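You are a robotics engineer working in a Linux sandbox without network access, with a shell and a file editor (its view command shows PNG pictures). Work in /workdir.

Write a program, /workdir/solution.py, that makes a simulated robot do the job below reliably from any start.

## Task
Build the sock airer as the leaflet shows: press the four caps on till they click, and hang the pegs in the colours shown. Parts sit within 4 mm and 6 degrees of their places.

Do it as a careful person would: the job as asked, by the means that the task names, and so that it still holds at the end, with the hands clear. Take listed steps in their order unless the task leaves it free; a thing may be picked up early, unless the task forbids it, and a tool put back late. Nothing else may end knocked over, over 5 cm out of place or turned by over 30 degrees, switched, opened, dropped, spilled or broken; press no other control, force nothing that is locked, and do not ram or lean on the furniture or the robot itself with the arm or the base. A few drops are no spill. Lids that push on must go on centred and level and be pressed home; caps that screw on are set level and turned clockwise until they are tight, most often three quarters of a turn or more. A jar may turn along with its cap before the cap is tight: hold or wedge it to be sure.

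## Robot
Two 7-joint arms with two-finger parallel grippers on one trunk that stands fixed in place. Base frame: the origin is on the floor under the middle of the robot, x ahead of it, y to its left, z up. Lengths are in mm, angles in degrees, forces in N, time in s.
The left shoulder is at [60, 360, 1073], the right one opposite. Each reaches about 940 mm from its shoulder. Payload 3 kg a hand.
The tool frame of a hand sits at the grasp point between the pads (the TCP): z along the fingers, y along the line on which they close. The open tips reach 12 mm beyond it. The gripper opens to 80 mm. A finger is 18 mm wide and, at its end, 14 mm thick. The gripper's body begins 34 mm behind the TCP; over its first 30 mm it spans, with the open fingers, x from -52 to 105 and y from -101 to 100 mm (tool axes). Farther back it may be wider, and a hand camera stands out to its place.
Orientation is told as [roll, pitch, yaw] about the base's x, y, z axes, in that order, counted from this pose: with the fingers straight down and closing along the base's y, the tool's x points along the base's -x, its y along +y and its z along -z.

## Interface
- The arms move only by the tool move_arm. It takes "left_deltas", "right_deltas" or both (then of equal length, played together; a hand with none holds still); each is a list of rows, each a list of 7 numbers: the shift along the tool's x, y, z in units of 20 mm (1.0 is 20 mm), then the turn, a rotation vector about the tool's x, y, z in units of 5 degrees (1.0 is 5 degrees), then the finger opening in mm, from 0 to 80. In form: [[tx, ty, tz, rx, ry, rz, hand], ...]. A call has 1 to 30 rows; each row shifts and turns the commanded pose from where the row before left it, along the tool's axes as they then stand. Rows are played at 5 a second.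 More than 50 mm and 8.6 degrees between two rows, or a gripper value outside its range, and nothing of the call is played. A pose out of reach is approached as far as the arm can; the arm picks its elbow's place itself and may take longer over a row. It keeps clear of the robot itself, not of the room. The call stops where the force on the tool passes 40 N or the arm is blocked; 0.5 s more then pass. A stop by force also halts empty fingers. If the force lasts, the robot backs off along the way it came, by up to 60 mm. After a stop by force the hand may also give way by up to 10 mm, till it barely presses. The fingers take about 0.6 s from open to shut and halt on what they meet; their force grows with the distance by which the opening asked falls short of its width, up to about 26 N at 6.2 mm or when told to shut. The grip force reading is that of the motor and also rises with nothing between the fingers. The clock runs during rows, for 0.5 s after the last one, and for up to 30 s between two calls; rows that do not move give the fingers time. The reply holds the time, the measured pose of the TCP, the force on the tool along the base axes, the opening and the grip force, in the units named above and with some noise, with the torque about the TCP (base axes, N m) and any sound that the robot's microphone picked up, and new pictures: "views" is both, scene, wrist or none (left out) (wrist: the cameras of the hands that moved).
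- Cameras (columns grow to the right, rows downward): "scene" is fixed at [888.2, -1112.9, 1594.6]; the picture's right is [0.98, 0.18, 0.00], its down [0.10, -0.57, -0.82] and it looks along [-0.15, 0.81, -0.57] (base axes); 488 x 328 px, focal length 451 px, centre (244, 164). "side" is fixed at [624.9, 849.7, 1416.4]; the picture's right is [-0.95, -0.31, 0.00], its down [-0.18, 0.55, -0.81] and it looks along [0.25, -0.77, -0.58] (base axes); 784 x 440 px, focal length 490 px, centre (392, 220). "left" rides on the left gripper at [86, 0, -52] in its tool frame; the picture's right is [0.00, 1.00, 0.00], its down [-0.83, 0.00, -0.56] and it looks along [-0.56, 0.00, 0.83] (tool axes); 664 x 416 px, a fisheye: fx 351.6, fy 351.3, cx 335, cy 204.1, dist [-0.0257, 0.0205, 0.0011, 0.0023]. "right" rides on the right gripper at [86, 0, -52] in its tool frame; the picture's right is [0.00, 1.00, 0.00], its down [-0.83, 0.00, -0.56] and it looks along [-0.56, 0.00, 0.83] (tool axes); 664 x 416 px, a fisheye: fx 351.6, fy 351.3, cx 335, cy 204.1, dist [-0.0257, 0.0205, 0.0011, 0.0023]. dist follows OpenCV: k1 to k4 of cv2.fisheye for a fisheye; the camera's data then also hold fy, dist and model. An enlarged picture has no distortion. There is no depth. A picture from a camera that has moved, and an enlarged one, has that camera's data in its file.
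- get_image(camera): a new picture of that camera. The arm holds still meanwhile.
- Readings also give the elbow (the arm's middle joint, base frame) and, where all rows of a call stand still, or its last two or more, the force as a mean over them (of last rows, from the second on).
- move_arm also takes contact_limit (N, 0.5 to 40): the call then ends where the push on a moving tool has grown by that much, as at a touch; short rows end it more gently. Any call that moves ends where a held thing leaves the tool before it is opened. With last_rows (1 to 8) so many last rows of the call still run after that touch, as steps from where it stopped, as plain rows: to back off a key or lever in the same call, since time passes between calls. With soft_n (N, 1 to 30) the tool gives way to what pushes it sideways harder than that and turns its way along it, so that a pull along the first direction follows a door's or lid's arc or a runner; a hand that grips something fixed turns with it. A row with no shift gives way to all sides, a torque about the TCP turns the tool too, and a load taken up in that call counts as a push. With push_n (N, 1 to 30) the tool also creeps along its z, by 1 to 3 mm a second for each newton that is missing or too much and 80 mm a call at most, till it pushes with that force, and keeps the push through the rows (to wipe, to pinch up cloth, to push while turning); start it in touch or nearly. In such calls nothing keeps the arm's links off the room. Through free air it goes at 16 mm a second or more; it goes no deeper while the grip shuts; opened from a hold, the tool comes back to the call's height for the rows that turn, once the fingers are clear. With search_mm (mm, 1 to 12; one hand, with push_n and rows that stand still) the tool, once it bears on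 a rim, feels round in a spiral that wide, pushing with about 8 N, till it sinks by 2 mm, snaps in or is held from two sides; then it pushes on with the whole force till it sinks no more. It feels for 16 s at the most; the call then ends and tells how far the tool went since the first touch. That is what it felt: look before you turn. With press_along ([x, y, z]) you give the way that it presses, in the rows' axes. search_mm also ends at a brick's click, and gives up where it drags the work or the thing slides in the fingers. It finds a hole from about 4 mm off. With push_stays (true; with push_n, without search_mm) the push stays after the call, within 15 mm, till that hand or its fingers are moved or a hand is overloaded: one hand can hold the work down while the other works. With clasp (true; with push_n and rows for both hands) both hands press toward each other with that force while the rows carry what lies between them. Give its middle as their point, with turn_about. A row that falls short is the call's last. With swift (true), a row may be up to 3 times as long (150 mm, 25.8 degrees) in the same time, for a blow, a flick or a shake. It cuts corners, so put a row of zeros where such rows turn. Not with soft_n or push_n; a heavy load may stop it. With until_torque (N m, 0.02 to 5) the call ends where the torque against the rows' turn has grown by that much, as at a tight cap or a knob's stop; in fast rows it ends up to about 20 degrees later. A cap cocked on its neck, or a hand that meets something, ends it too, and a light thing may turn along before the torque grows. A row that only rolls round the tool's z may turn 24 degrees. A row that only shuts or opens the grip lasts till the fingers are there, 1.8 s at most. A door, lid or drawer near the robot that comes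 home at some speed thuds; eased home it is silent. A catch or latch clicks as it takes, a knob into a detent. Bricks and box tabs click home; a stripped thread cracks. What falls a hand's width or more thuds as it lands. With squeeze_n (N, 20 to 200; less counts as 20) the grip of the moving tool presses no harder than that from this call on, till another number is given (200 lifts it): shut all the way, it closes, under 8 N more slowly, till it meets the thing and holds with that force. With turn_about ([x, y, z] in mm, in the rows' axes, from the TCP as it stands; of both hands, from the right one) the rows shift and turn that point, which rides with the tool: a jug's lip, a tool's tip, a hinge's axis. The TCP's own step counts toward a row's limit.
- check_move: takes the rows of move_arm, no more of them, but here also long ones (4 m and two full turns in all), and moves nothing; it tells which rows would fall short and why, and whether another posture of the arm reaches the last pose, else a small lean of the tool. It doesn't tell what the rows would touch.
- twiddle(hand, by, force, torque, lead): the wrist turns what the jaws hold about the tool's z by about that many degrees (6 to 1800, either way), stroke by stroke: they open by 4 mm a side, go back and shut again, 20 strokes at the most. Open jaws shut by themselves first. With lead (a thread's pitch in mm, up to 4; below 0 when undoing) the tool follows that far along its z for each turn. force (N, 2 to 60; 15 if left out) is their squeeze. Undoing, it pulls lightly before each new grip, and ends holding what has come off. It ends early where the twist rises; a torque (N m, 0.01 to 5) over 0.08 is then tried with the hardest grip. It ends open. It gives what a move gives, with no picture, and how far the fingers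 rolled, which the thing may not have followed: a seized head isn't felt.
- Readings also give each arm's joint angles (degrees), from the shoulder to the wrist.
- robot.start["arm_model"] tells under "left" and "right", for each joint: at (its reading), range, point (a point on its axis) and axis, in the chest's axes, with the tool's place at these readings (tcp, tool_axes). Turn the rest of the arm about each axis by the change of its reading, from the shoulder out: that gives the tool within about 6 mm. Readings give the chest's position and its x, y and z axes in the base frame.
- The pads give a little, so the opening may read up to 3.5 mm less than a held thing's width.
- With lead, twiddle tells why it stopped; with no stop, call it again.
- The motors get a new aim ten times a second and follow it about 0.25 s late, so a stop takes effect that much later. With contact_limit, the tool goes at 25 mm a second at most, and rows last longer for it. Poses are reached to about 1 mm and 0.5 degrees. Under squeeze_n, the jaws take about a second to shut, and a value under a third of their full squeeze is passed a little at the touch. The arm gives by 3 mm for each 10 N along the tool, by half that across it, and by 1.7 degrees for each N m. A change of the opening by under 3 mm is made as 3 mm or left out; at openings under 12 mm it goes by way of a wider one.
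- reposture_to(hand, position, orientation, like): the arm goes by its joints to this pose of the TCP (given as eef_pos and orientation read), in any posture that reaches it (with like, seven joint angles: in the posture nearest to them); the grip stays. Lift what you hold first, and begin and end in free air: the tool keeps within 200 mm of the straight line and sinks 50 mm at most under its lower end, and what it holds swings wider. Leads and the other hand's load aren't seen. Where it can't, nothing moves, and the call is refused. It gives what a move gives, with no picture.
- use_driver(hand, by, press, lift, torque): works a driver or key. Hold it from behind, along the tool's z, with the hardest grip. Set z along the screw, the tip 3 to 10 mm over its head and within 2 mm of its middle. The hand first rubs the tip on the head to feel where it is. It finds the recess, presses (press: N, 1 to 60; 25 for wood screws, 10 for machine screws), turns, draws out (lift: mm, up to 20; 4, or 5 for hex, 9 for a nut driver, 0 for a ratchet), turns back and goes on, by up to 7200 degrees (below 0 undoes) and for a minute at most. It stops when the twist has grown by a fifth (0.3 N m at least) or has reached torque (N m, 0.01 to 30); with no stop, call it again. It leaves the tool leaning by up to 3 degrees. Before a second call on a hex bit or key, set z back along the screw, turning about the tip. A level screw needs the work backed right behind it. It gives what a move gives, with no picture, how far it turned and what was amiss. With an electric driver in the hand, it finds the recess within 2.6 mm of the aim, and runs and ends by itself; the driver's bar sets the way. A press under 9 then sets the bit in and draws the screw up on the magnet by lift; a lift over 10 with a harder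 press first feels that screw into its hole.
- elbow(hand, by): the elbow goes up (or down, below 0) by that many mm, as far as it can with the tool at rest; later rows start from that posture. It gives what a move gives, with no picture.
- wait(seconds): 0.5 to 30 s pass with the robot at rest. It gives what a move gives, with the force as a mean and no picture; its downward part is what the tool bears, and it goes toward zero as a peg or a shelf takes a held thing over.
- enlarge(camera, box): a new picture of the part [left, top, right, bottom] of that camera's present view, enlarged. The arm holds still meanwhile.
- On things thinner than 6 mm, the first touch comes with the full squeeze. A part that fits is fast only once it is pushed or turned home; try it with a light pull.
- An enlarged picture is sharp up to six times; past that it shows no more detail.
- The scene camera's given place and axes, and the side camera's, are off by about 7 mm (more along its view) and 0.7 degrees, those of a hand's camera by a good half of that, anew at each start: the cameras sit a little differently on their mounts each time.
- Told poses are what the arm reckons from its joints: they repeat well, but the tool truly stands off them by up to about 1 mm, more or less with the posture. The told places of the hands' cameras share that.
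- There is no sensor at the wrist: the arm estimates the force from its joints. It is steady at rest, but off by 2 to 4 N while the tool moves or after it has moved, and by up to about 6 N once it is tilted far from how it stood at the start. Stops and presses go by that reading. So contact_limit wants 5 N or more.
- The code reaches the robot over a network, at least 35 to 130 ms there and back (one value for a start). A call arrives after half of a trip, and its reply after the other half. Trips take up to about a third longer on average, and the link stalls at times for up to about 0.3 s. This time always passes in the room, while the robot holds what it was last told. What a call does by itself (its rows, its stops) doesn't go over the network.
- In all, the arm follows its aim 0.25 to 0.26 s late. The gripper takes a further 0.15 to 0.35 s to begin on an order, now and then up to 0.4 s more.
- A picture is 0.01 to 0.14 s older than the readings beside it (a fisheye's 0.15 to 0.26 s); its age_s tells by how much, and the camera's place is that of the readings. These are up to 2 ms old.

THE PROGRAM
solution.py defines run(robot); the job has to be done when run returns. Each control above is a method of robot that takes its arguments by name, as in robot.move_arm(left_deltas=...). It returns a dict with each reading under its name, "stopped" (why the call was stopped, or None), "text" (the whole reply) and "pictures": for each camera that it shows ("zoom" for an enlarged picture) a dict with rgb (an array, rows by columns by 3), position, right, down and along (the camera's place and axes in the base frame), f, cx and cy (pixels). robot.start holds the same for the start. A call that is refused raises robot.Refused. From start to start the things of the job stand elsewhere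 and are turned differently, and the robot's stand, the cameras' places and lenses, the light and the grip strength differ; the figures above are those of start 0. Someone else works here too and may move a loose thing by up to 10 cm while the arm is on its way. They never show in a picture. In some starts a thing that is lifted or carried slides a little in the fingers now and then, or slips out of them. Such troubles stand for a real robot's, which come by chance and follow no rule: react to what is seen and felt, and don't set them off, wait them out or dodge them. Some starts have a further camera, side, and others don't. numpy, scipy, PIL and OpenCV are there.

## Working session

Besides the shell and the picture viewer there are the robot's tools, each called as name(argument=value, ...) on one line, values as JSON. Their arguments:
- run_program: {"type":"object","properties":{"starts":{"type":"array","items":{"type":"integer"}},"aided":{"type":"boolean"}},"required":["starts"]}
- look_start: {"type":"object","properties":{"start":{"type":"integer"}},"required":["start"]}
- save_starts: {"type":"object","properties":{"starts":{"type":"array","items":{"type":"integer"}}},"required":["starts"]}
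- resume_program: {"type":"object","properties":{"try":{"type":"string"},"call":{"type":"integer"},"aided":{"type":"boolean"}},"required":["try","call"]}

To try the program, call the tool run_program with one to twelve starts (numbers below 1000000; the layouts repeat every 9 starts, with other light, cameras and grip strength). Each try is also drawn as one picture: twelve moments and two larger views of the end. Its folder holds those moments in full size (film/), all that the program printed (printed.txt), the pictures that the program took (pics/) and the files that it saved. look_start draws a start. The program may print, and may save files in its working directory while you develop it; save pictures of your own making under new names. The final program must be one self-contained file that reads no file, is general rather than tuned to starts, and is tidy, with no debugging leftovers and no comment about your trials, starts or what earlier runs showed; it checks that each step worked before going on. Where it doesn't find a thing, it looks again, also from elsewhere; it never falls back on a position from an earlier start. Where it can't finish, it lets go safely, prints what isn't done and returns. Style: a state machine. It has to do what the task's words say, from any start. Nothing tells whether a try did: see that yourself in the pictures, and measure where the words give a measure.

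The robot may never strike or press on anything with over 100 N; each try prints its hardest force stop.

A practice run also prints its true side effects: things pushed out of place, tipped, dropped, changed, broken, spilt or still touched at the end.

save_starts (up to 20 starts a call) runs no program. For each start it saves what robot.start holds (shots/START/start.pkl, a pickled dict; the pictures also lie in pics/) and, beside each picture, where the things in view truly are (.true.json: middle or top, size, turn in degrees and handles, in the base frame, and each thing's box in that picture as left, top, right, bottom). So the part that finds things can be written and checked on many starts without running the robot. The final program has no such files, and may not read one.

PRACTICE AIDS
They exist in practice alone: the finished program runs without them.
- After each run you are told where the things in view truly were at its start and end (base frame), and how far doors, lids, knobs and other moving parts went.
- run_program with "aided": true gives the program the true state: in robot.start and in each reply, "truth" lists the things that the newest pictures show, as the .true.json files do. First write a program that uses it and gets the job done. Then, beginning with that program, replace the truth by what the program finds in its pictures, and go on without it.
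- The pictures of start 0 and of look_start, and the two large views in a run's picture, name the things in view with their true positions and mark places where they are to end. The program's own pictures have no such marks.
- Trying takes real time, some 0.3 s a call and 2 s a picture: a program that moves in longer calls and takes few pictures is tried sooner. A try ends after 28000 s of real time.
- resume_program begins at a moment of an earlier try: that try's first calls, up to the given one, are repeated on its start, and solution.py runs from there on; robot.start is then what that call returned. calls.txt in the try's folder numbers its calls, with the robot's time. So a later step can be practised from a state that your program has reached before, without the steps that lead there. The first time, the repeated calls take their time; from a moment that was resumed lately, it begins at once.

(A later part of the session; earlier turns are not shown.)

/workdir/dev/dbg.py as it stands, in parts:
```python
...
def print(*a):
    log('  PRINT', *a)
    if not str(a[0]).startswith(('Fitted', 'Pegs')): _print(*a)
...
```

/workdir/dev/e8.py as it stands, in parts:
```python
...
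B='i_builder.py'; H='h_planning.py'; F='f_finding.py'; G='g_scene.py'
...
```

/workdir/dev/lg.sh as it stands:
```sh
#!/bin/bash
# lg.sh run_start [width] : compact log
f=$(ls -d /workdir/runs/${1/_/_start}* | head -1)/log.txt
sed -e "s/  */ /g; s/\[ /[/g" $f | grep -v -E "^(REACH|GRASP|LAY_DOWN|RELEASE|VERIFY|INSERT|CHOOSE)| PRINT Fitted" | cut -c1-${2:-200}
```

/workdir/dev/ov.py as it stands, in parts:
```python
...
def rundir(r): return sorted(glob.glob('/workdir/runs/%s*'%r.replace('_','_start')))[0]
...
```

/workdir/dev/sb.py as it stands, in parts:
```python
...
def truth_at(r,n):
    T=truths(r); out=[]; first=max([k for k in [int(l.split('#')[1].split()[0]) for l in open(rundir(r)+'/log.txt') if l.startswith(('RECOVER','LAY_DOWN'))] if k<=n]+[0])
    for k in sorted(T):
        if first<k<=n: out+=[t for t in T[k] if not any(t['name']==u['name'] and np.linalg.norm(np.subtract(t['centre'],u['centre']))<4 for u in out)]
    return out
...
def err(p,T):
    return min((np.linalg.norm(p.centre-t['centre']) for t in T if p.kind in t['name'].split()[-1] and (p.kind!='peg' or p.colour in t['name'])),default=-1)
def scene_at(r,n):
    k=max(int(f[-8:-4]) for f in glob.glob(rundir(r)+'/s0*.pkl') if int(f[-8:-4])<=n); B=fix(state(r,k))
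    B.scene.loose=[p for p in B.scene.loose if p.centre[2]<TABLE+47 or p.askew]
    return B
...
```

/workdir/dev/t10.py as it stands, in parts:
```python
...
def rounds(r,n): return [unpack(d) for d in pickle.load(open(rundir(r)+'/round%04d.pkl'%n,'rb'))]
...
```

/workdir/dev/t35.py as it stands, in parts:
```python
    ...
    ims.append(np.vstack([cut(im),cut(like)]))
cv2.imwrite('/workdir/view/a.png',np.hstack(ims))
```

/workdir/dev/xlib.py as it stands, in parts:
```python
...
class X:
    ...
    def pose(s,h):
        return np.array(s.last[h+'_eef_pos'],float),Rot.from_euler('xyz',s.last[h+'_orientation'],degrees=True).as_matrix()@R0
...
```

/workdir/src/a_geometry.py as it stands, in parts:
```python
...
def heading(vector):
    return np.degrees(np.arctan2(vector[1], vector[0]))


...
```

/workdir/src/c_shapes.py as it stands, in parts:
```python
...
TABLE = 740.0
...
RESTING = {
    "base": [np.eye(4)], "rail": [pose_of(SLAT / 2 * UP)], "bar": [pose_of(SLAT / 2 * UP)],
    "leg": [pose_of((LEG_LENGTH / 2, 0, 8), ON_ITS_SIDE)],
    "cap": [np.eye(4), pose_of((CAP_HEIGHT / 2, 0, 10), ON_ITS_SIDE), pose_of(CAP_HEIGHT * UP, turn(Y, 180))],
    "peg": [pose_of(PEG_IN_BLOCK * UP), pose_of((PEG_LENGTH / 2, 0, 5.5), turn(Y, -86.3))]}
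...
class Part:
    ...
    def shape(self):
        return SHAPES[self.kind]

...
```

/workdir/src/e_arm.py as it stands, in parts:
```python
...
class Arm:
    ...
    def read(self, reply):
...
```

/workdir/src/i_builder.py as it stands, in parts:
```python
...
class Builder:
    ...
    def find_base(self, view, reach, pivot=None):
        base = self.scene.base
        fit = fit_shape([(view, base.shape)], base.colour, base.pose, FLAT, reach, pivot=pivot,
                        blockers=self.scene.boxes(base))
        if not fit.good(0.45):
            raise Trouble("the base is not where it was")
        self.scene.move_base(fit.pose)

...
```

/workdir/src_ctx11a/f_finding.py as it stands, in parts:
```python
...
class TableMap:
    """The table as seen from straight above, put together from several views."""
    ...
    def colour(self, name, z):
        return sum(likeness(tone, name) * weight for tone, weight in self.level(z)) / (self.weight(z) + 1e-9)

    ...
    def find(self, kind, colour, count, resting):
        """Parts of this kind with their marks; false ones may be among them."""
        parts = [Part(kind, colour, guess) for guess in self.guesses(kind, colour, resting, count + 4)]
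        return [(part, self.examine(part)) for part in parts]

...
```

```bash
cd /workdir; cat src/h_planning.py
```

```text
# --------------------------------------------------------------------------
# Choosing grasps, ways and viewpoints
# --------------------------------------------------------------------------

TIP_GAP = 1.8        # between the finger tips and what a part rests on
BACKED_OFF = pose_of(-45 * UP)      # the hand comes and goes along its fingers
LIFT = {"leg": 35.0, "rail": 30.0, "bar": 30.0, "cap": 30.0, "peg": 42.0}
SINK = {"leg": SOCKET_TOP - TRAY_FLOOR, "rail": LEG_LENGTH - LEG_SHOULDER, "bar": LEG_LENGTH - LEG_SHOULDER - SLAT,
        "cap": LEG_LENGTH - LEG_SHOULDER - 2 * SLAT, "peg": PEG_NECK}
HOVER = 16.0         # a part is lined up this far above the mouth of its seat
SITE = flat_pose(688, 3, TABLE, 0)        # with the base here, the arms reach every seat
AIRER_BULK = placed_boxes(SITE, [box((-90, 90), (-145, 145), (0, 225))])
JAW_SLACKS = ((12, 0), (6, 4), (3, 10))      # how much wider than a part the fingers open, and at what cost
UNFIT = -1e3


def tip_reach(lean):
    """How high the TCP must be above a surface when the fingers lean by that much."""
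    return TIP * abs(np.cos(np.radians(lean))) + FINGER_HALF * abs(np.sin(np.radians(lean))) + TIP_GAP


@dataclass
class Grasp:
    pose: np.ndarray     # the tool in the part's frame
    cost: float
    width: float = None  # of the part there, if that is not its full width


def leaning(lean, camera_high=True):
    """Tool axes that come down from the +x side, closing along y."""
    return hand_axes(0, lean) if camera_high else hand_axes(180, -lean)


def slat_grasps(leans, offsets):
    return [Grasp(pose_of((offset, 0, tip_reach(lean) - SLAT / 2), hand_axes(0, lean)),
                  0.008 * lean ** 2 + 0.1 * abs(offset) + 2.0 * (lean < 0))
            for lean, offset in itertools.product(leans, offsets)]


def side_grasps(radius, leans, heights):
    """Grasps across a leg or shank; the lean counts from its axis."""
    return [Grasp(pose_of((tip_reach(90 - lean) - radius, 0, height), leaning(lean, camera_high)),
                  0.04 * abs(height - 85) + 0.03 * abs(lean - 65) + camera_high + 5.0 * (abs(height - 85) > 30))
            for lean, height, camera_high in itertools.product(leans, heights, (False, True))]


def knob_grasps(bottom, top):
    """Grasps on a cap or a peg's head, which may stand, lie or be upside down."""
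    grasps = []
    for lean, camera_high in itertools.product((0, 10, 20, 30, 40, 50, 60, 90, 120, 135, 180), (True, False)):
        out = tip_reach(90 - lean) - 10 if 45 <= lean <= 135 else 0
        height = bottom + tip_reach(lean) if lean < 90 else top - tip_reach(lean) if lean > 90 else (bottom + top) / 2
        steep = min(lean, 180 - lean)
        if camera_high or steep:
            grasps.append(Grasp(pose_of((out, 0, height), leaning(lean, camera_high)),
                                0.002 * steep ** 2 + 2.0 * (not camera_high)))
    return grasps


NEAR_MIDDLE = slat_grasps((-30, -15, 0, 10, 20, 30, 40), (-25, 0, 25))
GRASPS = {
    "leg": (side_grasps(8, (50, 55, 65, 75, 90, 100, 110, 120), (60, 75, 85, 100))
            + side_grasps(8, (70, 90, 110), (12, 35, 130, 162))),
    "rail": NEAR_MIDDLE + slat_grasps((-15, 0, 20), (-55, 55)),
    "bar": NEAR_MIDDLE + slat_grasps((-15, 0, 20), (-120, -100, -60, 60, 100, 120)),
    "cap": knob_grasps(1.2, CAP_HEIGHT), "peg": knob_grasps(PEG_NECK, PEG_LENGTH)}

# More grasps for parts in awkward places; they only serve to lay a part down elsewhere.
SPARE_GRASPS = {
    "leg": side_grasps(8, (37, 45, 130, 140), (35, 60, 85, 110, 135, 160)),
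    "rail": slat_grasps((-45, 50), (-50, -25, 0, 25, 50)), "bar": slat_grasps((-45, 50), (-90, -45, 0, 45, 90)),
    "cap": [Grasp(pose_of(CAP_HEIGHT / 2 * UP, turn(X, 90)) @ grasp.pose, grasp.cost + 2)
            for grasp in side_grasps(10, (40, 60, 90, 120, 140), (0,))],
    "peg": [Grasp(grasp.pose, grasp.cost, 11.8) for grasp in side_grasps(6, (38, 50, 70, 90, 110, 130, 142), (20, 38, 54))]}
SKEWS = (0, 25, -25, 50, -50)       # jaws that shut askew turn a lying part into line


def is_lying(kind, pose):
    return kind in ("rail", "bar") or abs(pose[2, 2]) < 0.7


def twists(kind, pose):
    """The turns of a part about itself that change nothing, and leave a way in for the grasps."""
    up = pose[2, :3]
    if kind in ("rail", "bar"):
        return np.array([pose_of(axes=turn(X, heading((up[2], -up[1]))) @ turn(UP, angle)) for angle in (0, 180)])
    angles = (heading(up),) if is_lying(kind, pose) else range(0, 360, 90 if kind == "leg" else 15)
    return np.array([pose_of(axes=turn(UP, angle)) for angle in angles])


def spread(tools, points):
    return points @ tools[..., :3, :3].swapaxes(-1, -2) + tools[..., None, :3, 3]


def ball_room(centres, radii, obstacles):
    """The least gap between any of the balls and the obstacles or the table."""
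    return (np.minimum(obstacles.distance(centres), centres[..., 2] - TABLE) - radii).min(-1)


def hand_balls(opening, held=None):
    """The hand and what it holds, with some air round the palm."""
    items = [finger_balls(opening), PALM_BALLS + (0, 0, 0, 3)]
    return np.vstack(items if held is None else items + [balls(held, 0)])


def hand_room(tools, opening, obstacles, held=None):
    bulk = hand_balls(opening, held)
    return ball_room(spread(tools, bulk[:, :3]), bulk[:, 3], obstacles)


def arm_room(arm, joints, obstacles):
    return ball_room(arm.kinematics.arm_balls(joints), arm.kinematics.link_balls[:, 3] + 5, obstacles)


def rate(arm, tools, opening, obstacles, rise, roomy=0.0):
    """Marks for working at these tool poses (UNFIT where the arm cannot), and the postures there.

    The hand has to get there from above, both straight down and along its fingers.
    """
    tools = np.asarray(tools)
    marks, postures = np.full(len(tools), UNFIT), np.zeros((len(tools), 7))
    wrists = spread(tools, np.array([[0, 0, -210.0]]))[:, 0]
    keep = np.flatnonzero((np.linalg.norm(wrists - arm.kinematics.shoulder, axis=1) < 790) & (tools[:, 2, 2] < 0.05))
    keep = keep[hand_room(tools[keep], opening, obstacles) > roomy - 0.5]
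    back, room = tools @ BACKED_OFF, np.full(len(tools), np.inf)
    stages = [raised(tools, 6), (raised(tools, 6) + back) / 2, back]
    for stage in stages + [raised(poses, by) for by in (30, 65, 100, 135, 170) for poses in (tools, back)]:
        room[keep] = np.minimum(room[keep], hand_room(stage[keep], opening, obstacles))
        keep = keep[room[keep] > 0.3]
    if len(keep):
        joints, margins = arm.kinematics.solve(tools[keep])
        for stage in (raised(tools, rise), back):
            margins = np.minimum(margins, arm.kinematics.solve(stage[keep], joints, 12)[1])
        elbow_room = arm_room(arm, joints, obstacles)       # the arm may settle in a posture a little unlike this
        room = np.minimum(room[keep], elbow_room)
        quality = (4 * np.sqrt(np.clip(margins, 0, 16)) + 6 * np.sqrt(np.clip(room, 0, 7))
                   - 0.2 * np.clip(35 - elbow_room, 0, 35))
        marks[keep], postures[keep] = np.where((margins > 0) & (room > 0.3), quality, UNFIT), joints
    return marks, postures


def seconds_between(a, b):
    """Roughly how long the arm needs between postures, in seconds."""
    return (np.abs(a - b) / (40, 40, 60, 40, 70, 50, 45)).max(-1)


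@dataclass
class Holds:
    """The ways of one arm to hold a part at one pose, by grasp and twist."""
    grasps: list
    twists: np.ndarray
    marks: np.ndarray
    postures: np.ndarray
    openings: np.ndarray
    span: float          # the least opening at which the fingers pass the part

    def best(self):
        return self.marks.max(1)

    @property
    def costs(self):
        return np.array([grasp.cost for grasp in self.grasps])


def holds_at(arm, kind, pose, grasps, obstacles, rise, skew=0):
    grips = np.array([grasp.pose for grasp in grasps])[:, None]
    tools = pose @ twists(kind, pose) @ grips
    tools[..., :3, :3] = turn(UP, skew) @ tools[..., :3, :3]
    in_line, size = tools @ inverse(grips), tools.shape[:2]
    width = (SHAPES[kind].width + 2 * FINGER_HALF * abs(np.sin(np.radians(skew)))) / np.cos(np.radians(skew))
    marks, postures, openings = np.full(size, UNFIT), np.zeros((*size, 7)), np.zeros(size)
    for slack, cost in JAW_SLACKS:
        if marks.max() < 27:
            tried, tried_postures = rate(arm, tools.reshape(-1, 4, 4), width + slack, obstacles, rise)
            better = tried.reshape(size) - cost > marks
            marks[better], postures[better] = tried[better.ravel()] - cost, tried_postures[better.ravel()]
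            openings[better] = width + slack
    if skew:
        marks[obstacles.distance(spread(in_line, SHAPES[kind].core)).min(-1) < 4] = UNFIT
    return Holds(grasps, inverse(pose) @ in_line, marks, postures, openings, width)


@dataclass
class Transfer:
    """A part's way from where it lies to its seat (with a job) or to a spot on the table."""
    mark: float
    arm: Arm
    part: Part
    grasp: Grasp
    first_twist: np.ndarray
    last_twist: np.ndarray
    first_opening: float
    last_opening: float
    span: float
    job: Job = None
    spot: np.ndarray = None
    origin: np.ndarray = None
    layings: int = 0     # how often the part was to be put down after a setback

    @property
    def pick(self):
        return self.part.pose @ self.first_twist @ self.grasp.pose


def best_transfer(arm, part, first, last, costs):
    """The best grasp that suits both ends, or None."""
    marks = first.marks[:, :, None] + last.marks[:, None, :] - np.asarray(costs)[:, None, None]
    marks -= seconds_between(first.postures[:, :, None], last.postures[:, None, :])
    marks -= 0.5 * seconds_between(first.postures, arm.joints)[:, :, None]
    g, a, b = np.unravel_index(np.argmax(marks), marks.shape)
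    if marks[g, a, b] < UNFIT / 2:
        return None
    return Transfer(marks[g, a, b], arm, part, first.grasps[g], first.twists[g, a], last.twists[g, b],
                    first.openings[g, a], last.openings[g, b], first.span)


def suits_seat(kind, grasp):
    """A slat has to be held near its middle, and a leg so that the camera sees its socket."""
    if kind == "leg":
        return 0 < place(inverse(grasp.pose), -25 * UP)[0] < 80 and 55 < grasp.pose[2, 3] < 105
    return abs(grasp.pose[0, 3]) < 30


def seat_costs(kind, grasps):
    return [grasp.cost if suits_seat(kind, grasp) else 1e4 for grasp in grasps]


def top(transfers):
    return max(filter(None, transfers), key=lambda transfer: transfer.mark, default=None)


class Planner:
    def __init__(self, scene, arms):
        self.scene, self.arms = scene, arms

    def picks(self, arm, part, grasps, skew=0, more=()):
        obstacles = Boxes(self.scene.boxes(part) + list(more))
        return holds_at(arm, part.kind, part.pose, grasps, obstacles, LIFT[part.kind], skew)

    def seats(self, arm, job, *without):
        obstacles = Boxes(self.scene.boxes(*without))
        return holds_at(arm, job.kind, self.scene.goal(job), GRASPS[job.kind], obstacles, SINK[job.kind] + HOVER)

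    def can_work_at(self, arm, tool, rise):
        return rate(arm, [tool], arm.opening, Boxes(self.scene.boxes(arm.load)), rise)[0][0] > UNFIT

    def direct(self, job, parts):
        """The best way to bring one of these parts straight to the job's seat."""
        grasps, found = GRASPS[job.kind], []
        for arm in self.arms:
            last = self.seats(arm, job)
            if last.best().max() > UNFIT:
                found += [best_transfer(arm, part, self.picks(arm, part, grasps), last, seat_costs(job.kind, grasps))
                          for part in parts]
        transfer = top(found)
        if transfer:
            transfer.job = job
        return transfer

    def roomiest_opening(self, transfer):
        """The opening that keeps the fingers farthest from both the part and its neighbours."""
        obstacles, rooms = Boxes(self.scene.boxes(transfer.part)), {}
        for slack in (3, 6, 9, 12):
            fingers = finger_balls(transfer.span + slack)
            room = (obstacles.distance(place(transfer.pick, fingers[:, :3])) - fingers[:, 3]).min()
            rooms[transfer.span + slack] = min(slack / 2, room)
        opening = max(rooms, key=rooms.get)
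        if rooms[opening] < -0.5:
            raise Trouble(f"there is no room for the fingers beside the {transfer.part.kind}")
        return opening

    def lift_for(self, part):
        """How far the part has to be lifted to come clear of what it lies on or in; 0 if it lies under something."""
        if not part.askew:
            return LIFT[part.kind]
        obstacles, rises = Boxes(self.scene.boxes(part)), np.arange(0, 260, 6)
        rooms = np.array([obstacles.distance(part.skin + rise * UP).min() for rise in rises])
        if part.kind != "peg" and rooms.min() < min(rooms[0], 0) - 3:
            return 0
        return rises[np.argmax((rooms > 10) & (rises >= LIFT[part.kind]))] or LIFT[part.kind]

    def spots(self, part, resting, obstacles, near):
        """Free places on the table for a part, the roomy and near ones first."""
        yaws = (0,) if part.kind in ("cap", "peg") and abs(resting[2, 2]) > 0.9 else range(0, 360, 30)
        yaws = [yaw for yaw in yaws if yaw < 180 or part.kind not in ("rail", "bar")]
        places = grid(np.arange(630, 880, 35), np.arange(-595, 600, 35), yaws)
        poses = np.array([flat_pose(x, y, TABLE, yaw) @ resting for x, y, yaw in places])
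        skins = spread(poses, part.shape.skin[:: 1 + len(part.shape.skin) // 40])
        room = np.minimum(self.scene.ground[cells_of(skins)].min(1), obstacles.distance(skins).min(1))
        costs = np.linalg.norm(places[:, :2] - near[:2], axis=1) / 80 - np.minimum(room, 45) / 6
        costs += np.maximum(places[:, 0] - 780, 0) / 30
        order = [k for k in np.argsort(costs) if room[k] > 14]
        return poses[order], costs[order]

    def onward(self, job):
        """For each arm, the marks of the grasps at the job's seat once the base is at its site."""
        with self.scene.airer_at(SITE):
            return {arm: self.seats(arm, job, *self.scene.loose).best() - seat_costs(job.kind, GRASPS[job.kind])
                    for arm in self.arms}

    def relay(self, job, parts, keep_out=()):
        """The best way to lay one of these parts down where it can be taken on to the job's seat."""
        kind = job.kind
        onward = self.onward(job)
        attempts = [(GRASPS[kind], 0)] + [(GRASPS[kind] + SPARE_GRASPS[kind], skew) for skew in SKEWS]
        for grasps, skew in attempts:
            firsts = [(arm, part, self.picks(arm, part, grasps, skew))
                      for arm in self.arms for part in parts if not skew or is_lying(kind, part.pose)]
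            firsts.sort(key=lambda item: -(item[2].best() - item[2].costs).max())
            for (arm, part, first), resting in itertools.product(firsts[:3], LAID_DOWN[kind]):
                obstacles = Boxes(self.scene.boxes(part) + list(keep_out))
                transfer = self.by_way_of(arm, part, first, resting, obstacles, onward)
                if transfer:
                    return transfer
        return None

    def best_at_spots(self, arm, kind, spots, grasps, marks, obstacles):
        """For each spot, the best total of the arm's better grasps, which come with these marks."""
        turns = twists(kind, spots[0])
        turns, grips = turns[:: 1 + len(turns) // 8, None], np.array([grasp.pose for grasp in grasps])
        opening = SHAPES[kind].width + 12
        possible = hand_room(spots[0] @ turns @ grips, opening, Boxes([])).max(0) > 0
        chosen = [g for g in np.argsort(-marks) if marks[g] > UNFIT / 2 and possible[g]][:8]
        if not chosen:
            return np.full(len(spots), UNFIT)
        tools = spots[:, None, None] @ turns @ grips[chosen]
        there, _ = rate(arm, tools.reshape(-1, 4, 4), opening, obstacles, LIFT[kind])
        return (there.reshape(tools.shape[:3]) + marks[chosen]).max((1, 2))

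    def by_way_of(self, arm, part, first, resting, obstacles, onward):
        kind, marks = part.kind, first.best() - first.costs
        if marks.max() < UNFIT / 2:
            return None
        spots, spot_costs = self.spots(part, resting, obstacles, part.centre)
        totals = np.full(len(spots), UNFIT)
        perfect = marks.max() + max(later.max() for later in onward.values()) + 60
        for start in range(0, min(len(spots), 600), 50):
            batch = slice(start, start + 50)
            totals[batch] = self.best_at_spots(arm, kind, spots[batch], first.grasps, marks, obstacles)
            if totals[batch].max() > UNFIT / 2:
                totals[batch] += np.max([self.best_at_spots(other, kind, spots[batch], GRASPS[kind], later, obstacles)
                                         for other, later in onward.items()], axis=0)
            if totals.max() > perfect - 2 - start / 25:
                break
        if not len(spots) or totals.max() < UNFIT / 2:
            return None
        spot = spots[np.argmax(totals - spot_costs)]
        last = holds_at(arm, kind, spot, first.grasps, obstacles, LIFT[kind])
        transfer = best_transfer(arm, part, first, last, first.costs)
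        if transfer:
            transfer.spot = spot
        return transfer

    def landing(self, arm, part, tool, held, opening, keep_out):
        """The transfer that lays down a part which is held so: level if the grasp allows it, else as it is."""
        first = Holds([Grasp(inverse(held) @ tool, 0)], inverse(part.pose) @ held[None, None], np.zeros((1, 1)),
                      arm.joints[None, None], np.full((1, 1), opening), part.shape.width)
        lowest = min(place(held, part.shape.corners)[:, 2].min(), place(tool, finger_balls(0)[:, :3])[:, 2].min() - 4)
        as_held = shifted(held, -np.r_[place(held, part.shape.centre)[:2], lowest])
        obstacles, onward = Boxes(self.scene.boxes(part) + keep_out + AIRER_BULK), self.onward(self.scene.job_for(part))
        transfers = (self.by_way_of(arm, part, first, resting, obstacles, onward)
                     for resting in (*LAID_DOWN[part.kind], as_held))
        return next(filter(None, transfers), None)

    def viewpoint(self, point, distance, arms, hiding, yaws=range(0, 360, 30)):
        """An arm and a pose from which its camera sees the point from about that far."""
        obstacles, choices = Boxes(self.scene.boxes()), []
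        angles = grid(yaws, (-15, 0, 15, 30), (1, 1.3, 1.7))
        for arm in arms:
            aims = [arm.mount[:3, 3] + share * distance * unit(arm.mount[:3, 2] + 0.1 * X) for share in angles[:, 2]]
            tools = np.array([pose_of(point, hand_axes(yaw, lean)) @ pose_of(-aim)
                              for (yaw, lean, _), aim in zip(angles, aims)])
            marks, postures = rate(arm, tools, arm.opening, obstacles, 0, roomy=12)
            marks -= seconds_between(postures, arm.joints) + 12 * angles[:, 2] + 4 * arm.parked
            for k in np.argsort(-marks)[:12]:
                hidden = Boxes(hiding).hide(place(tools[k], arm.mount[:3, 3]), point + ring(10, 0, count=6)).mean()
                choices.append((marks[k] - 40 * hidden, arm, tools[k]))
        mark, arm, tool = max(choices, key=lambda choice: choice[0])
        if mark < UNFIT / 2:
            raise Trouble("there is no place to look from")
        return arm, tool

    def route(self, arm, target):
        """A clear way for the hand, with what it holds, to the target."""
        kinematics, obstacles = arm.kinematics, Boxes(self.scene.boxes(arm.load))
        (posture, _), end_margins = kinematics.solve([target, arm.pose], [kinematics.first_guess(target[None])[0], arm.joints])
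        count = int(np.clip(seconds_between(arm.joints, posture) * 8, 6, 40))
        shares = np.linspace(0, 1, count)
        postures = arm.joints + shares[:, None] * (posture - arm.joints)
        curve = kinematics.links(postures)[-1] @ kinematics.tool
        curve = np.array([between(arm.pose @ inverse(curve[0]) @ pose, target @ inverse(curve[-1]) @ pose, share)
                          for pose, share in zip(curve, shares)])

        def room(poses):
            return hand_room(np.array(poses), arm.opening, obstacles, arm.held)

        def free_rises(pose):
            rises = np.arange(0, 250, 10)
            rooms = room([raised(pose, rise) for rise in rises])
            free = np.minimum.accumulate(rooms) > min(rooms[0] - 0.5, 3)
            return [rise for rise, ok in zip(rises, free) if ok and rise in (0, 30, 60, 100, 160, 240)]

        end_rooms = room([arm.pose, target])
        ways = grid(free_rises(arm.pose), free_rises(target), (0, 40, 90, 160), (0, 70, 150))
        for wanted in (28, 14):
            for first, last, hump, draw_in in sorted(ways, key=lambda way: way @ (1, 1, 0.8, 2.5)):
                way, bulge = curve.copy(), 4 * shares * (1 - shares)
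                way[:, 2, 3] += first + (last - first) * shares + hump * bulge
                way[:, 0, 3] -= draw_in * bulge
                from_ends = np.linalg.norm(way[:, None, :3, 3] - [arm.pose[:3, 3], target[:3, 3]], axis=2)
                if np.any(room(way) < np.minimum(wanted, (end_rooms - 1 + 0.2 * from_ends).min(1))):
                    continue
                joints, margins = kinematics.solve(way, postures, 10)
                if margins.min() > min(end_margins[1], 0) - 3 and arm_room(arm, joints[1:], obstacles).min() > 0:
                    return [*way, target]
        raise Trouble(f"there is no clear way for the {arm.name} arm")

    def swivel_on(self, arm, way, onward):
        """Where on its way the arm should swing its elbow, and through which postures, to get by and on.

        The elbow's place depends on all that the arm did before, and may be far from the easy one.
        """
        kinematics, obstacles = arm.kinematics, Boxes(self.scene.boxes(arm.load))
        path = way + paced([way[-1], *onward], 15, 3) if onward else way

        def comfort(postures, margins):
            rooms = arm_room(arm, postures.reshape(-1, 7), obstacles).reshape(margins.shape)
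            return np.minimum(rooms, 30 + 4 * np.minimum(margins, 0))

        postures, margins = kinematics.along(arm.joints[None], path)
        comforts = comfort(postures, margins)[:, 0]
        free = np.minimum(hand_room(np.array(way), arm.opening, obstacles, arm.held), comforts[:len(way)] + 10)
        tight = np.flatnonzero((comforts < 10) & (np.arange(len(path)) > np.argmax(free > 20)))
        if not len(tight) or free.max() <= 20:
            return 0, []
        stop = np.argmax(np.minimum(free[:tight[0]], 60))
        swivels, margins = kinematics.swivels(postures[stop, 0], path[stop])
        later = comfort(*kinematics.along(swivels.reshape(-1, 7), path[stop:])).min(0).reshape(margins.shape)
        marks = np.minimum(np.minimum.accumulate(comfort(swivels, margins)), later).clip(None, 18) - np.c_[:len(swivels)]
        count, side = np.unravel_index(np.argmax(marks), marks.shape)
        return (stop, list(swivels[:count + 1, side])) if marks.max() > comforts[stop:].min() + 3 else (0, [])

    def laying_aside(self, parts, keep_out=()):
        """The way to lay the first of these parts that can be lifted on a free spot, or None."""
        transfers = (self.relay(self.scene.job_for(part), [part], [*keep_out, *AIRER_BULK])
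                     for part in parts if self.lift_for(part))
        return next(filter(None, transfers), None)

    def caps_shut_in(self):
        """The caps that the built airer would leave no room to grasp."""
        return [part for part in self.scene.loose if part.kind == "cap"
                and max(self.picks(arm, part, GRASPS["cap"], more=AIRER_BULK).marks.max() for arm in self.arms) < 24]
```

```bash
cd /workdir; cat src/d_vision.py; cat dev/sb.py; cat dev/t10.py | head -70
```

```text
# --------------------------------------------------------------------------
# Pictures, and fitting shapes to their edges
# --------------------------------------------------------------------------

def tones(rgb):
    """log(R/G), log(B/G) and log brightness: shade changes only the last."""
    logs = np.log(np.maximum(rgb, 0) + 2)
    return np.stack([logs[..., 0] - logs[..., 1], logs[..., 2] - logs[..., 1], logs[..., 1]], -1)


def likeness(tone, colour):
    """Near 1 where the tone (less the table's) has that colour, near 0 elsewhere."""
    red, blue, spread = COLOURS[colour]
    off = np.hypot(tone[..., 0] - red, tone[..., 1] - blue) / spread
    return 1 / (1 + off ** 4)


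class Lens:
    """Maps points to pixels for a camera at a pose (x right, y down, z ahead)."""

    def __init__(self, picture, pose):
        self.pose, self.eye = pose, pose[:3, 3]
        self.size = np.array(picture["rgb"].shape[1::-1])
        self.focus = np.array([picture["f"], picture.get("fy", picture["f"])])
        self.centre = np.array([picture["cx"], picture["cy"]]) - 0.5
        self.bend = picture["dist"] if picture.get("model") == "fisheye" else None

    def depth(self, points):
        return (points - self.eye) @ self.pose[:3, 2]

    def pixels(self, points):
        local = (np.asarray(points, float) - self.eye) @ self.pose[:3, :3]
        if self.bend is None:
            return self.centre + self.focus * local[..., :2] / np.maximum(local[..., 2:], 1.0)
        side = np.linalg.norm(local[..., :2], axis=-1, keepdims=True) + 1e-9
        angle = np.minimum(np.arctan2(side, local[..., 2:]), 1.5)
        angle = angle * (1 + sum(k * angle ** (2 * i + 2) for i, k in enumerate(self.bend)))
        return self.centre + self.focus * local[..., :2] * angle / side

    def rays(self, pixels):
        flat = (np.asarray(pixels, float) - self.centre) / self.focus
        if self.bend is not None:
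            bent = np.linalg.norm(flat, axis=-1, keepdims=True) + 1e-9
            angle = bent
            for _ in range(6):
                angle = bent / (1 + sum(k * angle ** (2 * i + 2) for i, k in enumerate(self.bend)))
            flat = flat * np.tan(angle) / bent
        return unit(np.concatenate([flat, np.ones_like(flat[..., :1])], -1) @ self.pose[:3, :3].T)

    def on_level(self, pixels, z):
        rays = self.rays(pixels)
        return self.eye + rays * (z - self.eye[2]) / np.minimum(rays[..., 2:], -1e-6)

    def frames(self, pixels, margin=0.0):
        return np.all((pixels >= margin) & (pixels <= self.size - 1 - margin), axis=-1)


class View(Lens):
    """A picture with its camera, the table's tone in it, and the hand that is in the way."""

    def __init__(self, picture, pose, table_tone, hand=()):
        super().__init__(picture, pose)
        self.rgb = picture["rgb"].astype(np.float32)
        self.table_tone, self.hand = table_tone, list(hand)

    def sample(self, pixels, image=None):
        pixels = np.asarray(pixels, np.float32)
        rows = pixels.reshape(len(pixels), -1, 2)
        image = self.rgb if image is None else image
        values = cv2.remap(image, rows[..., 0], rows[..., 1], cv2.INTER_LINEAR, borderMode=cv2.BORDER_REPLICATE)
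        return values.reshape(pixels.shape[:-1] + image.shape[2:])

    def tone_image(self, blur=1.0):
        return tones(cv2.GaussianBlur(self.rgb, (0, 0), blur)) - self.table_tone.astype(np.float32)


@dataclass
class Fit:
    pose: np.ndarray
    support: float = 0.0     # the share of the visible edge points that lie on an edge
    seen: int = 0            # how many edge points were visible
    firm: tuple = (0,) * 6   # for each shift and turn, the support among the points that fix it

    def good(self, support=0.55, seen=25):
        return self.support >= support and self.seen >= seen


def outline(view, shape, pose, spacing=4.0):
    """Points of the shape on its outline in this view, and the outward ways in the picture."""
    hulls, points, normals = [], [np.zeros((0, 3))], [np.zeros((0, 2))]
    for solid in shape.solids:
        world = place(pose, solid)
        if view.depth(world).min() < 8:
            continue
        pixels = view.pixels(world)
        order = cv2.convexHull(pixels.astype(np.float32), returnPoints=False)[:, 0]
        if len(order) < 3:
            continue
        loop = np.r_[order, order[:1]]
        steps = np.diff(pixels[loop], axis=0)
        lengths = np.linalg.norm(steps, axis=1) + 1e-9
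        run = np.r_[0, np.cumsum(lengths)]
        at = np.arange(spacing / 2, run[-1], max(spacing, run[-1] / 250))
        index = np.searchsorted(run, at) - 1
        share = ((at - run[index]) / lengths[index])[:, None]
        points.append(solid[loop[index]] * (1 - share) + solid[loop[index + 1]] * share)
        out = unit(steps)[:, ::-1] * (1, -1)
        out *= np.sign(np.sum(out * (pixels[order] - pixels[order].mean(0)), axis=1, keepdims=True))
        normals.append(out[index])
        hulls.append((out, np.sum(out * pixels[order], axis=1)))
    points, normals = np.vstack(points), np.vstack(normals)
    beyond = view.pixels(place(pose, points)) + 1.5 * normals
    free = np.ones(len(points), bool)
    for out, limits in hulls:
        free &= np.any(beyond @ out.T > limits, axis=1)
    return points[free], normals[free]


def edge_points(view, shape, pose, blockers):
    """The shape's visible edge points, their outward ways, and which of them are creases."""
    points, normals = outline(view, shape, pose)
    creases = shape.creases
    at = place(pose, creases[:, :3])
    facing = np.sum(unit(view.eye - at) * (creases[:, 6:] @ pose[:3, :3].T), axis=1) > 0.2
    creases, at = creases[facing], at[facing]
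    tangents = np.cross(creases[:, 3:6], creases[:, 6:]) @ pose[:3, :3].T
    across = unit(view.pixels(at + 0.1 * tangents) - view.pixels(at))[:, ::-1] * (1, -1)
    outward = view.pixels(at + 0.1 * creases[:, 3:6] @ pose[:3, :3].T) - view.pixels(at)
    across *= np.sign(np.sum(across * outward, axis=1, keepdims=True))
    is_crease = np.r_[np.zeros(len(points), bool), np.ones(len(creases), bool)]
    points, normals = np.vstack([points, creases[:, :3]]), np.vstack([normals, across])
    world = place(pose, points)
    visible = view.frames(view.pixels(world), 6) & (view.depth(world) > 8)
    visible[visible] = ~blockers.hide(view.eye, world[visible], 1.0)
    return points[visible], normals[visible], is_crease[visible]


def edge_candidates(view, pixels, normals, is_crease, colour, reach):
    """Along each normal: the places of edges, and how well each suits the part's edge."""
    steps = np.arange(-reach - 6, reach + 7)
    line = pixels[:, None] + steps[:, None] * normals[:, None]
    tangents = (normals[:, ::-1] * (1, -1))[:, None]
    profile = np.mean([view.sample(line + s * tangents) for s in (-2.4, -1.2, 0, 1.2, 2.4)], axis=0)
    smooth = cv2.GaussianBlur(profile, (7, 1), 1.0)
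    slope = np.linalg.norm(np.gradient(smooth, axis=1), axis=2)
    means = tones(cv2.blur(profile, (3, 1))) - view.table_tone
    inside, outside = np.roll(means, 3, axis=1), np.roll(means, -3, axis=1)
    darker = np.clip((inside[..., 2] - outside[..., 2]) / 0.3, 0, 1)
    contrast = np.clip(np.linalg.norm(inside - outside, axis=2) / 0.25, 0, 1)
    if colour is None:
        suits = darker
    else:
        own, other = likeness(inside, colour), likeness(outside, colour)
        change = np.clip(own - other, 0, 1)
        suits = np.where(is_crease[:, None], own * np.maximum(darker, 0.6 * change),
                         np.maximum(change * contrast, 0.3 * own * contrast))
    left, right = np.roll(slope, 1, axis=1), np.roll(slope, -1, axis=1)
    peak = (slope >= left) & (slope > right) & (np.abs(steps) <= reach) & view.frames(line, 3)
    strongest = cv2.dilate(slope, np.ones((1, 9), np.uint8))
    suits = suits * peak * (slope / (strongest + 1e-6)) ** 2 * slope / (slope + 0.02 * smooth.mean(2) + 0.3)
    return steps + 0.5 * (left - right) / np.minimum(left - 2 * slope + right, -1e-6) * peak, suits


def fit_shape(sights, colour, pose, slack, reach=5.0, frame=np.eye(3), pivot=None, blockers=()):
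    """Moves a part from its guessed pose till its edges lie on those of the pictures.

    sights are pairs of a view and a shape; slack says how far the part may shift along
    and turn about the axes of frame; reach is how far an edge is sought.
    """
    pivot = place(pose, sights[0][1].centre) if pivot is None else pivot
    slack = np.asarray(slack, float)

    def moved(change):
        axes = Rotation.from_rotvec(frame @ np.radians(change[3:] * slack[3:])).as_matrix()
        return pose_of(pivot + frame @ (change[:3] * slack[:3]) - axes @ pivot, axes) @ pose

    change, result = np.zeros(6), Fit(pose)
    for span in np.geomspace(reach, 0.7, 7):
        now, rows = moved(change), []
        nudged = [moved(change + 1e-3 * e) for e in np.eye(6)]
        for view, shape in sights:
            points, normals, is_crease = edge_points(view, shape, now, Boxes(view.hand + list(blockers)))
            if not len(points):
                continue
            pixels = view.pixels(place(now, points))
            scale = view.focus[0] / view.depth(place(now, points))
            window = np.maximum(span * scale, 2.5)
            places, suits = edge_candidates(view, pixels, normals, is_crease, colour, int(min(window.max(), 90)))
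            best = np.argmax(suits * np.exp(-(places / window[:, None]) ** 2), axis=1)
            pick = np.arange(len(points)), best
            slopes = [np.sum((view.pixels(place(p, points)) - pixels) * normals, axis=1) * 1e3 for p in nudged]
            unit_error = np.maximum(0.25 * span * scale, 0.6)
            rows.append(np.c_[np.c_[np.array(slopes).T, places[pick]] / unit_error[:, None], suits[pick]])
        if sum(len(r) for r in rows) < 8:
            return Fit(pose)
        rows = np.vstack(rows)
        slopes, offsets, suits = rows[:, :6], rows[:, 6], rows[:, 7]
        step = np.zeros(6)
        for width in (4.0, 2.0, 1.5, 1.0, 1.0):
            weights = suits / (1 + ((offsets - slopes @ step) / width) ** 2) ** 2
            step = np.linalg.solve((slopes.T * weights) @ slopes + np.eye(6), (slopes.T * weights) @ offsets - change)
        change = change + step
        hits = (np.abs(offsets - slopes @ step) < 2.2) & (suits > 0.08)
        telling = slopes ** 4 + 1e-9
        result = Fit(moved(change), hits.mean(), len(hits), hits @ telling / telling.sum(0))
    return result


def coverage(view, shape, pose, colour, blockers=()):
    """How much more of the part's colour lies just within its outline than just beyond it."""
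    points, normals, is_crease = edge_points(view, shape, pose, Boxes(view.hand + list(blockers)))
    world, normals = place(pose, points[~is_crease]), normals[~is_crease]
    if len(world) < 5:
        return 0.0
    pixels, step = view.pixels(world), normals * (view.focus[0] / view.depth(world))[:, None]
    inside, outside = (likeness(tones(np.mean([view.sample(pixels + mm * step) for mm in band], axis=0))
                                - view.table_tone, colour) for band in ((-3, -4, -5), (3, 4, 5)))
    return float(np.mean(np.maximum(inside - outside, 0)))
"""stock benchmark: sb.py [-v] run[:n] ..."""
exec(open('/workdir/dev/t10.py').read().split("if __name__")[0])
import os
def cases(a):
    if ':' in a: r,n=a.split(':'); return [(r,int(k)) for k in n.split(',')]
    return [(a,int(f[-8:-4])) for f in sorted(glob.glob(rundir(a)+'/round*.pkl'))]
def truth_at(r,n):
    T=truths(r); out=[]; first=max([k for k in [int(l.split('#')[1].split()[0]) for l in open(rundir(r)+'/log.txt') if l.startswith(('RECOVER','LAY_DOWN'))] if k<=n]+[0])
    for k in sorted(T):
        if first<k<=n: out+=[t for t in T[k] if not any(t['name']==u['name'] and np.linalg.norm(np.subtract(t['centre'],u['centre']))<4 for u in out)]
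    return out
def fix(B):
    B.scene.__dict__.setdefault('clue',None); B.detours=0
    for a in B.arms: a.__dict__.setdefault('span',0)
    return B
def err(p,T):
    return min((np.linalg.norm(p.centre-t['centre']) for t in T if p.kind in t['name'].split()[-1] and (p.kind!='peg' or p.colour in t['name'])),default=-1)
def scene_at(r,n):
    k=max(int(f[-8:-4]) for f in glob.glob(rundir(r)+'/s0*.pkl') if int(f[-8:-4])<=n); B=fix(state(r,k))
    B.scene.loose=[p for p in B.scene.loose if p.centre[2]<TABLE+47 or p.askew]
    return B
if __name__=='__main__':
    MARK={}
    def spy(name):
        f=getattr(TableMap,name)
        def g(s,p,*a,**k):
            m=f(s,p,*a,**k); MARK[id(p)]=(m,p); return m
        setattr(TableMap,name,g)
    spy('examine'); spy('examine_in_space')
    for a in sys.argv[1:]:
        for r,n in cases(a):
            V=rounds(r,n); B=scene_at(r,n); S=B.scene; T=truth_at(r,n); t=time.process_time(); MARK.clear()
            try: miss=S.take_stock(V)
            except Trouble as e: print(r,n,e); continue
            low={}
            for p in S.loose: low[p.kind]=min(low.get(p.kind,9),MARK.get(id(p),(0,))[0])
            print(r,n,'v%d'%len(V),'%.0fs'%(time.process_time()-t),' '.join('%s%.2f'%(k[0],m) for k,m in sorted(low.items())),'MISS %s'%miss if miss else '','clue' if S.clue is not None else '',
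                  *['[%s%s %s e%.0f m%.2f]'%(p.kind,'*'*p.askew,np.round(place(inverse(S.base.pose),p.centre)).astype(int),err(p,T),MARK.get(id(p),(0,))[0]) for p in S.loose if p.askew or (err(p,T)>7 and not p.in_block) or p.kind in('cap','peg') and not p.upright or id(p) not in MARK],flush=True)
"""t10.py run:n ... : take_stock offline on a dumped round"""
exec(open('/workdir/dev/st.py').read())
def rounds(r,n): return [unpack(d) for d in pickle.load(open(rundir(r)+'/round%04d.pkl'%n,'rb'))]
def near_truth(r,n):
    T=truths(r); out={}
    for k in sorted(T):
        if n-45<=k<=n:
            for t in T[k]: out[t['name'],tuple(np.round(np.array(t['centre'])/10))]=t
    return list(out.values())
if __name__=='__main__':
  ims=[]
  for a in sys.argv[1:]:
    r,n=a.split(':'); n=int(n); V=rounds(r,n)
    k=max(int(f[-8:-4]) for f in glob.glob(rundir(r)+'/s0*.pkl') if int(f[-8:-4])<=n); B=state(r,k); S=B.scene
    t=time.time(); print(a,len(V),S.take_stock(V),S.clue,'%.0fs'%(time.time()-t))
    for p in S.loose:
        if p.askew: print('  ',p.kind,p.centre,p.pose[:3,p.shape.axis])
    for v in V:
        im=None
        for p in S.loose+[S.base]: im=draw(v,visible_shape(p),p.pose,im)
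        ims.append(im[::-1,::-1])
  sheet(ims,2,664)
```

```bash
cd /workdir/dev; export OMP_NUM_THREADS=1; cat st.py | head -60; ./lg.sh 033_409 200 | head -60; ls $(python3 -c "
exec(open('/workdir/dev/st.py').read()); print(rundir('033_409'))") | head -80 | tr '\n' ' '
```

```text
"""offline access to dumped states"""
exec(open('/workdir/dev/ov.py').read().split("if __name__")[0])
import time
_s=open('/workdir/dev/dbg.py').read(); exec(_s[_s.index('def load_state'):_s.index('class Halt')])
exec(_s[_s.index('def FIXUP'):_s.index('def run(robot)')])
def state(r,n):
    B=load_state(pickle.load(open(rundir(r)+'/s%04d.pkl'%n,'rb'))); FIXUP(B); return B
def dsc(p): return '(%d,%d,%d) y%d l%d'%(*p[:3,3],heading(-p[:3,0]),np.degrees(np.arcsin(p[2,0])))
def plan(B,T):
    if not T: return None
    e=(B.scene.goal(T.job) if T.job else T.spot)@T.last_twist@T.grasp.pose
    return '%s %s %s -> %s %s m%d o%d/%d'%(T.arm.name,T.part.kind,dsc(T.pick),T.job.name if T.job else 'SPOT',dsc(e),T.mark,T.first_opening,T.last_opening)
LOOK_ROUND #0 t=0
READ_LEAFLET #18 t=26
 PRINT Pegs from left to right: {'far': ['purple', 'purple', 'blue', 'blue'], 'near': ['red', 'red', 'yellow', 'yellow']}
TAKE_STOCK #20 t=28
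 STOCK {'peg': 8, 'rail': 2, 'leg': 4, 'cap': 4, 'bar': 2} base [848.1 2.4] 16 cpu 5
BRING_HOME #20 t=28
 PLAN right bar (626,15) y82 l0 -> SPOT (770,-490) y29 l0 m61 o38/38 cpu 1s
 fit #23 bar 0.98/492 e1.0 moved [0. -0.3 0. ] [0. -0. -0.] err [-0.2 0.4 0. ]
 #25 t=46 r 8.0 [626.6, 15.8, 753.9] F [-0.6, -0.5, -0.6] w 37.8 
 #26 t=47 r [626.5, 15.7, 753.8] F [-0.7, -0.5, -0.6] w 25.2 
 #29 t=55 r 8.0 [770.7, -490.1, 754.1] F [-2.2, 0.5, 1.6] w 25.2 
BRING_HOME #31 t=58
 PLAN right bar (687,0) y89 l-14 -> SPOT (840,-525) y29 l-14 m59 o38/38 cpu 1s
 fit #33 bar 0.98/471 e1.0 moved [-0.2 -0.5 0. ] [0. -0. 0.] err [-0.1 -0.3 0. ]
 #37 t=69 r 8.0 [686.9, -0.6, 755.5] F [-0.3, 0.1, 1.3] w 38.2 
 #38 t=70 r [686.8, -0.6, 755.4] F [-1.0, 0.1, 1.9] w 25.2 
 #41 t=77 r 8.0 [839.7, -524.7, 756.5] F [1.5, 0.1, 1.9] w 25.2 
BRING_HOME #43 t=80
 HAUL right [848.1 2.4] 16 -> [688. 3.] 0 cpu 1
MOVE_BASE #43 t=80
 fit #45 base 0.87/420 e0.9 moved [1.4 -0.2 0. ] [0. -0. -0.3] err [1.6 0.2 -0.1]
 #47 t=89 r 8.0 [777.1, -18.5, 761.7] F [-1.2, 0.8, 1.0] w 80.0 
 !! #50 teal airer base is at [685.0, -6.0, 758.0] model [687.5 2.2 757.9] 
 fit #50 base 0.83/419 e0.9 moved [-1. -7.3 0. ] [-0. -0. 0.] err [1.5 0.9 -0.1]
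 PLAN left leg (835,361) y14 l-9 -> SPOT (770,476) y-90 l-10 m59 o28/28 cpu 3s
 fit #53 leg 0.97/199 e1.0 moved [-0.3 -0.5 0. ] [-0. 0. -0.1] err [-1.1 -0. 0. ]
 #58 t=115 l 8.0 [835.7, 360.7, 756.0] F [-1.2, 0.8, -0.4] w 28.0 
 #60 t=117 l [835.8, 360.8, 755.0] F [-1.3, 0.7, -0.4] w 15.4 
 #63 t=124 l 8.0 [770.7, 475.5, 755.0] F [-1.2, -0.5, 0.9] w 15.4 
 PLAN left leg (770,476) y-90 l39 -> far right leg (751,-132) y0 l-50 m60 o28/28 cpu 1s
SIGHT_SEAT #65 t=127
 !! #67 white airer leg is at [918.0, 290.0, 748.0] model [847.7 296. 748. ] 
 fit #67 base 0.80/307 e0.7 moved [-1.6 0.9 -0. ] [-0. 0. 0.1] err [-0.3 1.6 -0.1]
 fit #69 leg 0.98/195 e1.0 moved [0.5 -1.2 0. ] [0. 0. 0.2] err [-0.5 0.8 0. ]
 #71 t=141 l 8.0 [770.4, 475.1, 757.0] F [-1.7, 0.7, -0.6] w 28.4 
 #72 t=143 l [770.5, 475.0, 757.1] F [-2.0, 0.8, -1.0] w 15.4 
ALIGN #73 t=144
 load #75 leg best 0.95 slid [-1.2 0.1 -1.1] [-0.2 0.6 0.3] err [0.3 0.2 0.7] cpu 0.0
 fit #75 base 0.74/156 e0.6 moved [-0.2 -1. -0. ] [0. -0. -0.4] err [0.3 1. -0.1]
 #79 t=155 l 12 [749.6, -132.9, 830.4] F [-3.3, -0.7, 3.1] w 15.4 
 fit #82 leg 0.85/148 e0.9 moved [0.9 0.1 -0. ] [-0. -0.2 0. ] err [-0.5 0.2 -0. ]
 PLAN left leg (843,219) y-5 l-9 -> SPOT (770,461) y-90 l-10 m57 o28/28 cpu 2s
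 fit #84 leg 0.97/194 e1.0 moved [2. -0.5 0. ] [0. 0. -0.1] err [0.3 0.3 0. ]
 fit #84 leg 1.00/144 e1.0 moved [0.6 0.4 0. ] [-0. 0. -0.2] err [0. 0.8 0. ]
 #88 t=169 l 8.0 [844.7, 218.7, 755.6] F [-1.2, 0.4, 0.3] w 28.4 
 #92 t=172 l [845.8, 218.9, 756.0] F [-1.8, 0.3, 0.2] w 15.4 
 #94 t=175 l [836.6, 277.5, 814.8] F [-1.0, 1.3, -1.3] w 0.0 STOPPED stopped in row 4 (left hand): the held thing left the tool; the commanded pose is now the measured one 
 TROUBLE the leg has slipped from the left hand
 PRINT Setback in LAY_DOWN: the leg has slipped from the left hand
RECOVER #94 t=175
LOOK_ROUND #96 t=178
TAKE_STOCK #106 t=196
 PRINT Not seen yet: white leg
 STOCK {'peg': 8, 'rail': 2, 'cap': 4, 'leg': 2, 'bar': 2} base [684.4 -5.2] 1 cpu 15
LOOK_CLOSER #106 t=196
 !! #108 white airer leg is at [848.0, 270.0, 748.0] model [843.7 245.5 748. ] 
TAKE_STOCK #112 t=221
 PRINT Not seen yet: white leg
 STOCK {'peg': 8, 'rail': 2, 'cap': 4, 'leg': 2, 'bar': 2} base [685.8 -5.3] 1 cpu 15
LOOK_ROUND #112 t=221
calls.txt film film.png fits.pkl log.txt pics printed.txt round0020.pkl round0106.pkl round0112.pkl round0122.pkl round0128.pkl round0152.pkl round0158.pkl round0168.pkl round0174.pkl round0197.pkl round0203.pkl round0213.pkl round0219.pkl round0240.pkl round0246.pkl round0256.pkl round0262.pkl round0285.pkl round0291.pkl round0301.pkl round0307.pkl round0331.pkl round0337.pkl round0347.pkl round0353.pkl round0381.pkl round0387.pkl round0397.pkl round0403.pkl round0429.pkl round0435.pkl round0445.pkl round0451.pkl round0478.pkl round0484.pkl round0494.pkl round0500.pkl round0524.pkl round0530.pkl round0540.pkl round0546.pkl round0571.pkl round0577.pkl round0587.pkl round0593.pkl s0020.pkl s0031.pkl s0043.pkl s0050.pkl s0065.pkl s0067.pkl s0073.pkl s0082.pkl s0094.pkl s0096.pkl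 s0106.pkl s0112.pkl s0122.pkl s0128.pkl s0141.pkl s0142.pkl s0152.pkl s0158.pkl s0168.pkl s0174.pkl s0186.pkl s0187.pkl s0197.pkl s0203.pkl s0213.pkl s0219.pkl s0229.pkl s0230.pkl 
```

```bash
cd /workdir/dev; export OMP_NUM_THREADS=1; cat > t45.py <<'E'
exec(open('/workdir/dev/sb.py').read().split("if __name__")[0])
r,n=sys.argv[1].split(':'); n=int(n); kind,colour=sys.argv[2:4]
V=rounds(r,n); B=scene_at(r,n); S=B.scene; T=truth_at(r,n)
print([ (t['name'],t['centre'],t.get('turn')) for t in T if kind in t['name']])
S.find_base(V)
table=TableMap(V,[i for p in S.airer for i in p.boxes])
for p,m in table.find(kind,colour,4,RESTING[kind][0]):
    print(np.round(p.centre),round(heading(p.pose[:3,p.shape.axis])),round(m,2),round(err(p,T)))
pic=table.colour(colour,round(TABLE+10))
cv2.imwrite('/workdir/view/a.png',cv2.resize((pic[::-1,::-1]*255).astype(np.uint8),None,fx=2.5,fy=2.5,interpolation=cv2.INTER_LINEAR))
E
python3 t45.py 033_409:106 leg white
```

```text
Traceback (most recent call last):
  File "/workdir/dev/t45.py", line 1, in <module>
    exec(open('/workdir/dev/sb.py').read().split("if __name__")[0])
    ~~~~^^^^^^^^^^^^^^^^^^^^^^^^^^^^^^^^^^^^^^^^^^^^^^^^^^^^^^^^^^^
  File "<string>", line 2
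    exec(open('/workdir/dev/t10.py').read().split("
                                                  ^
SyntaxError: unterminated string literal (detected at line 2)
```

```bash
cd /workdir/dev; export OMP_NUM_THREADS=1; sed -i "1s/.*/exec(open('\/workdir\/dev\/sb.py').read().rsplit('if __name__',1)[0])/" t45.py; python3 t45.py 033_409:106 leg white
```

```text
[('white airer leg', [845.0, 245.0, 748.0], None), ('white airer leg', [848.0, 270.0, 748.0], None), ('white airer leg', [918.0, 294.0, 748.0], None), ('white airer leg', [760.0, -133.0, 852.0], None)]
[614. 332. 748.] 102 0.37 242
[614. 320. 748.] -80 0.32 239
[837. 244. 748.] -170 0.62 8
[844. 245. 748.] 10 0.8 1
[815. 241. 748.] -170 0.64 30
[820. 241. 748.] 10 0.6 25
[685. 301. 748.] 99 0.68 166
[684. 304. 748.] -81 0.53 167
[913. 294. 748.] -179 0.56 5
[916. 294. 748.] 1 0.67 2
[1026.  197.  748.] -101 0.37 145
[1029.  211.  748.] 79 0.46 139
[1128.  351.  748.] 86 0.13 218
[1130.  346.  748.] -92 0.1 218
[776. 234. 748.] -170 0.54 69
[793. 237. 748.] 10 0.54 53
```

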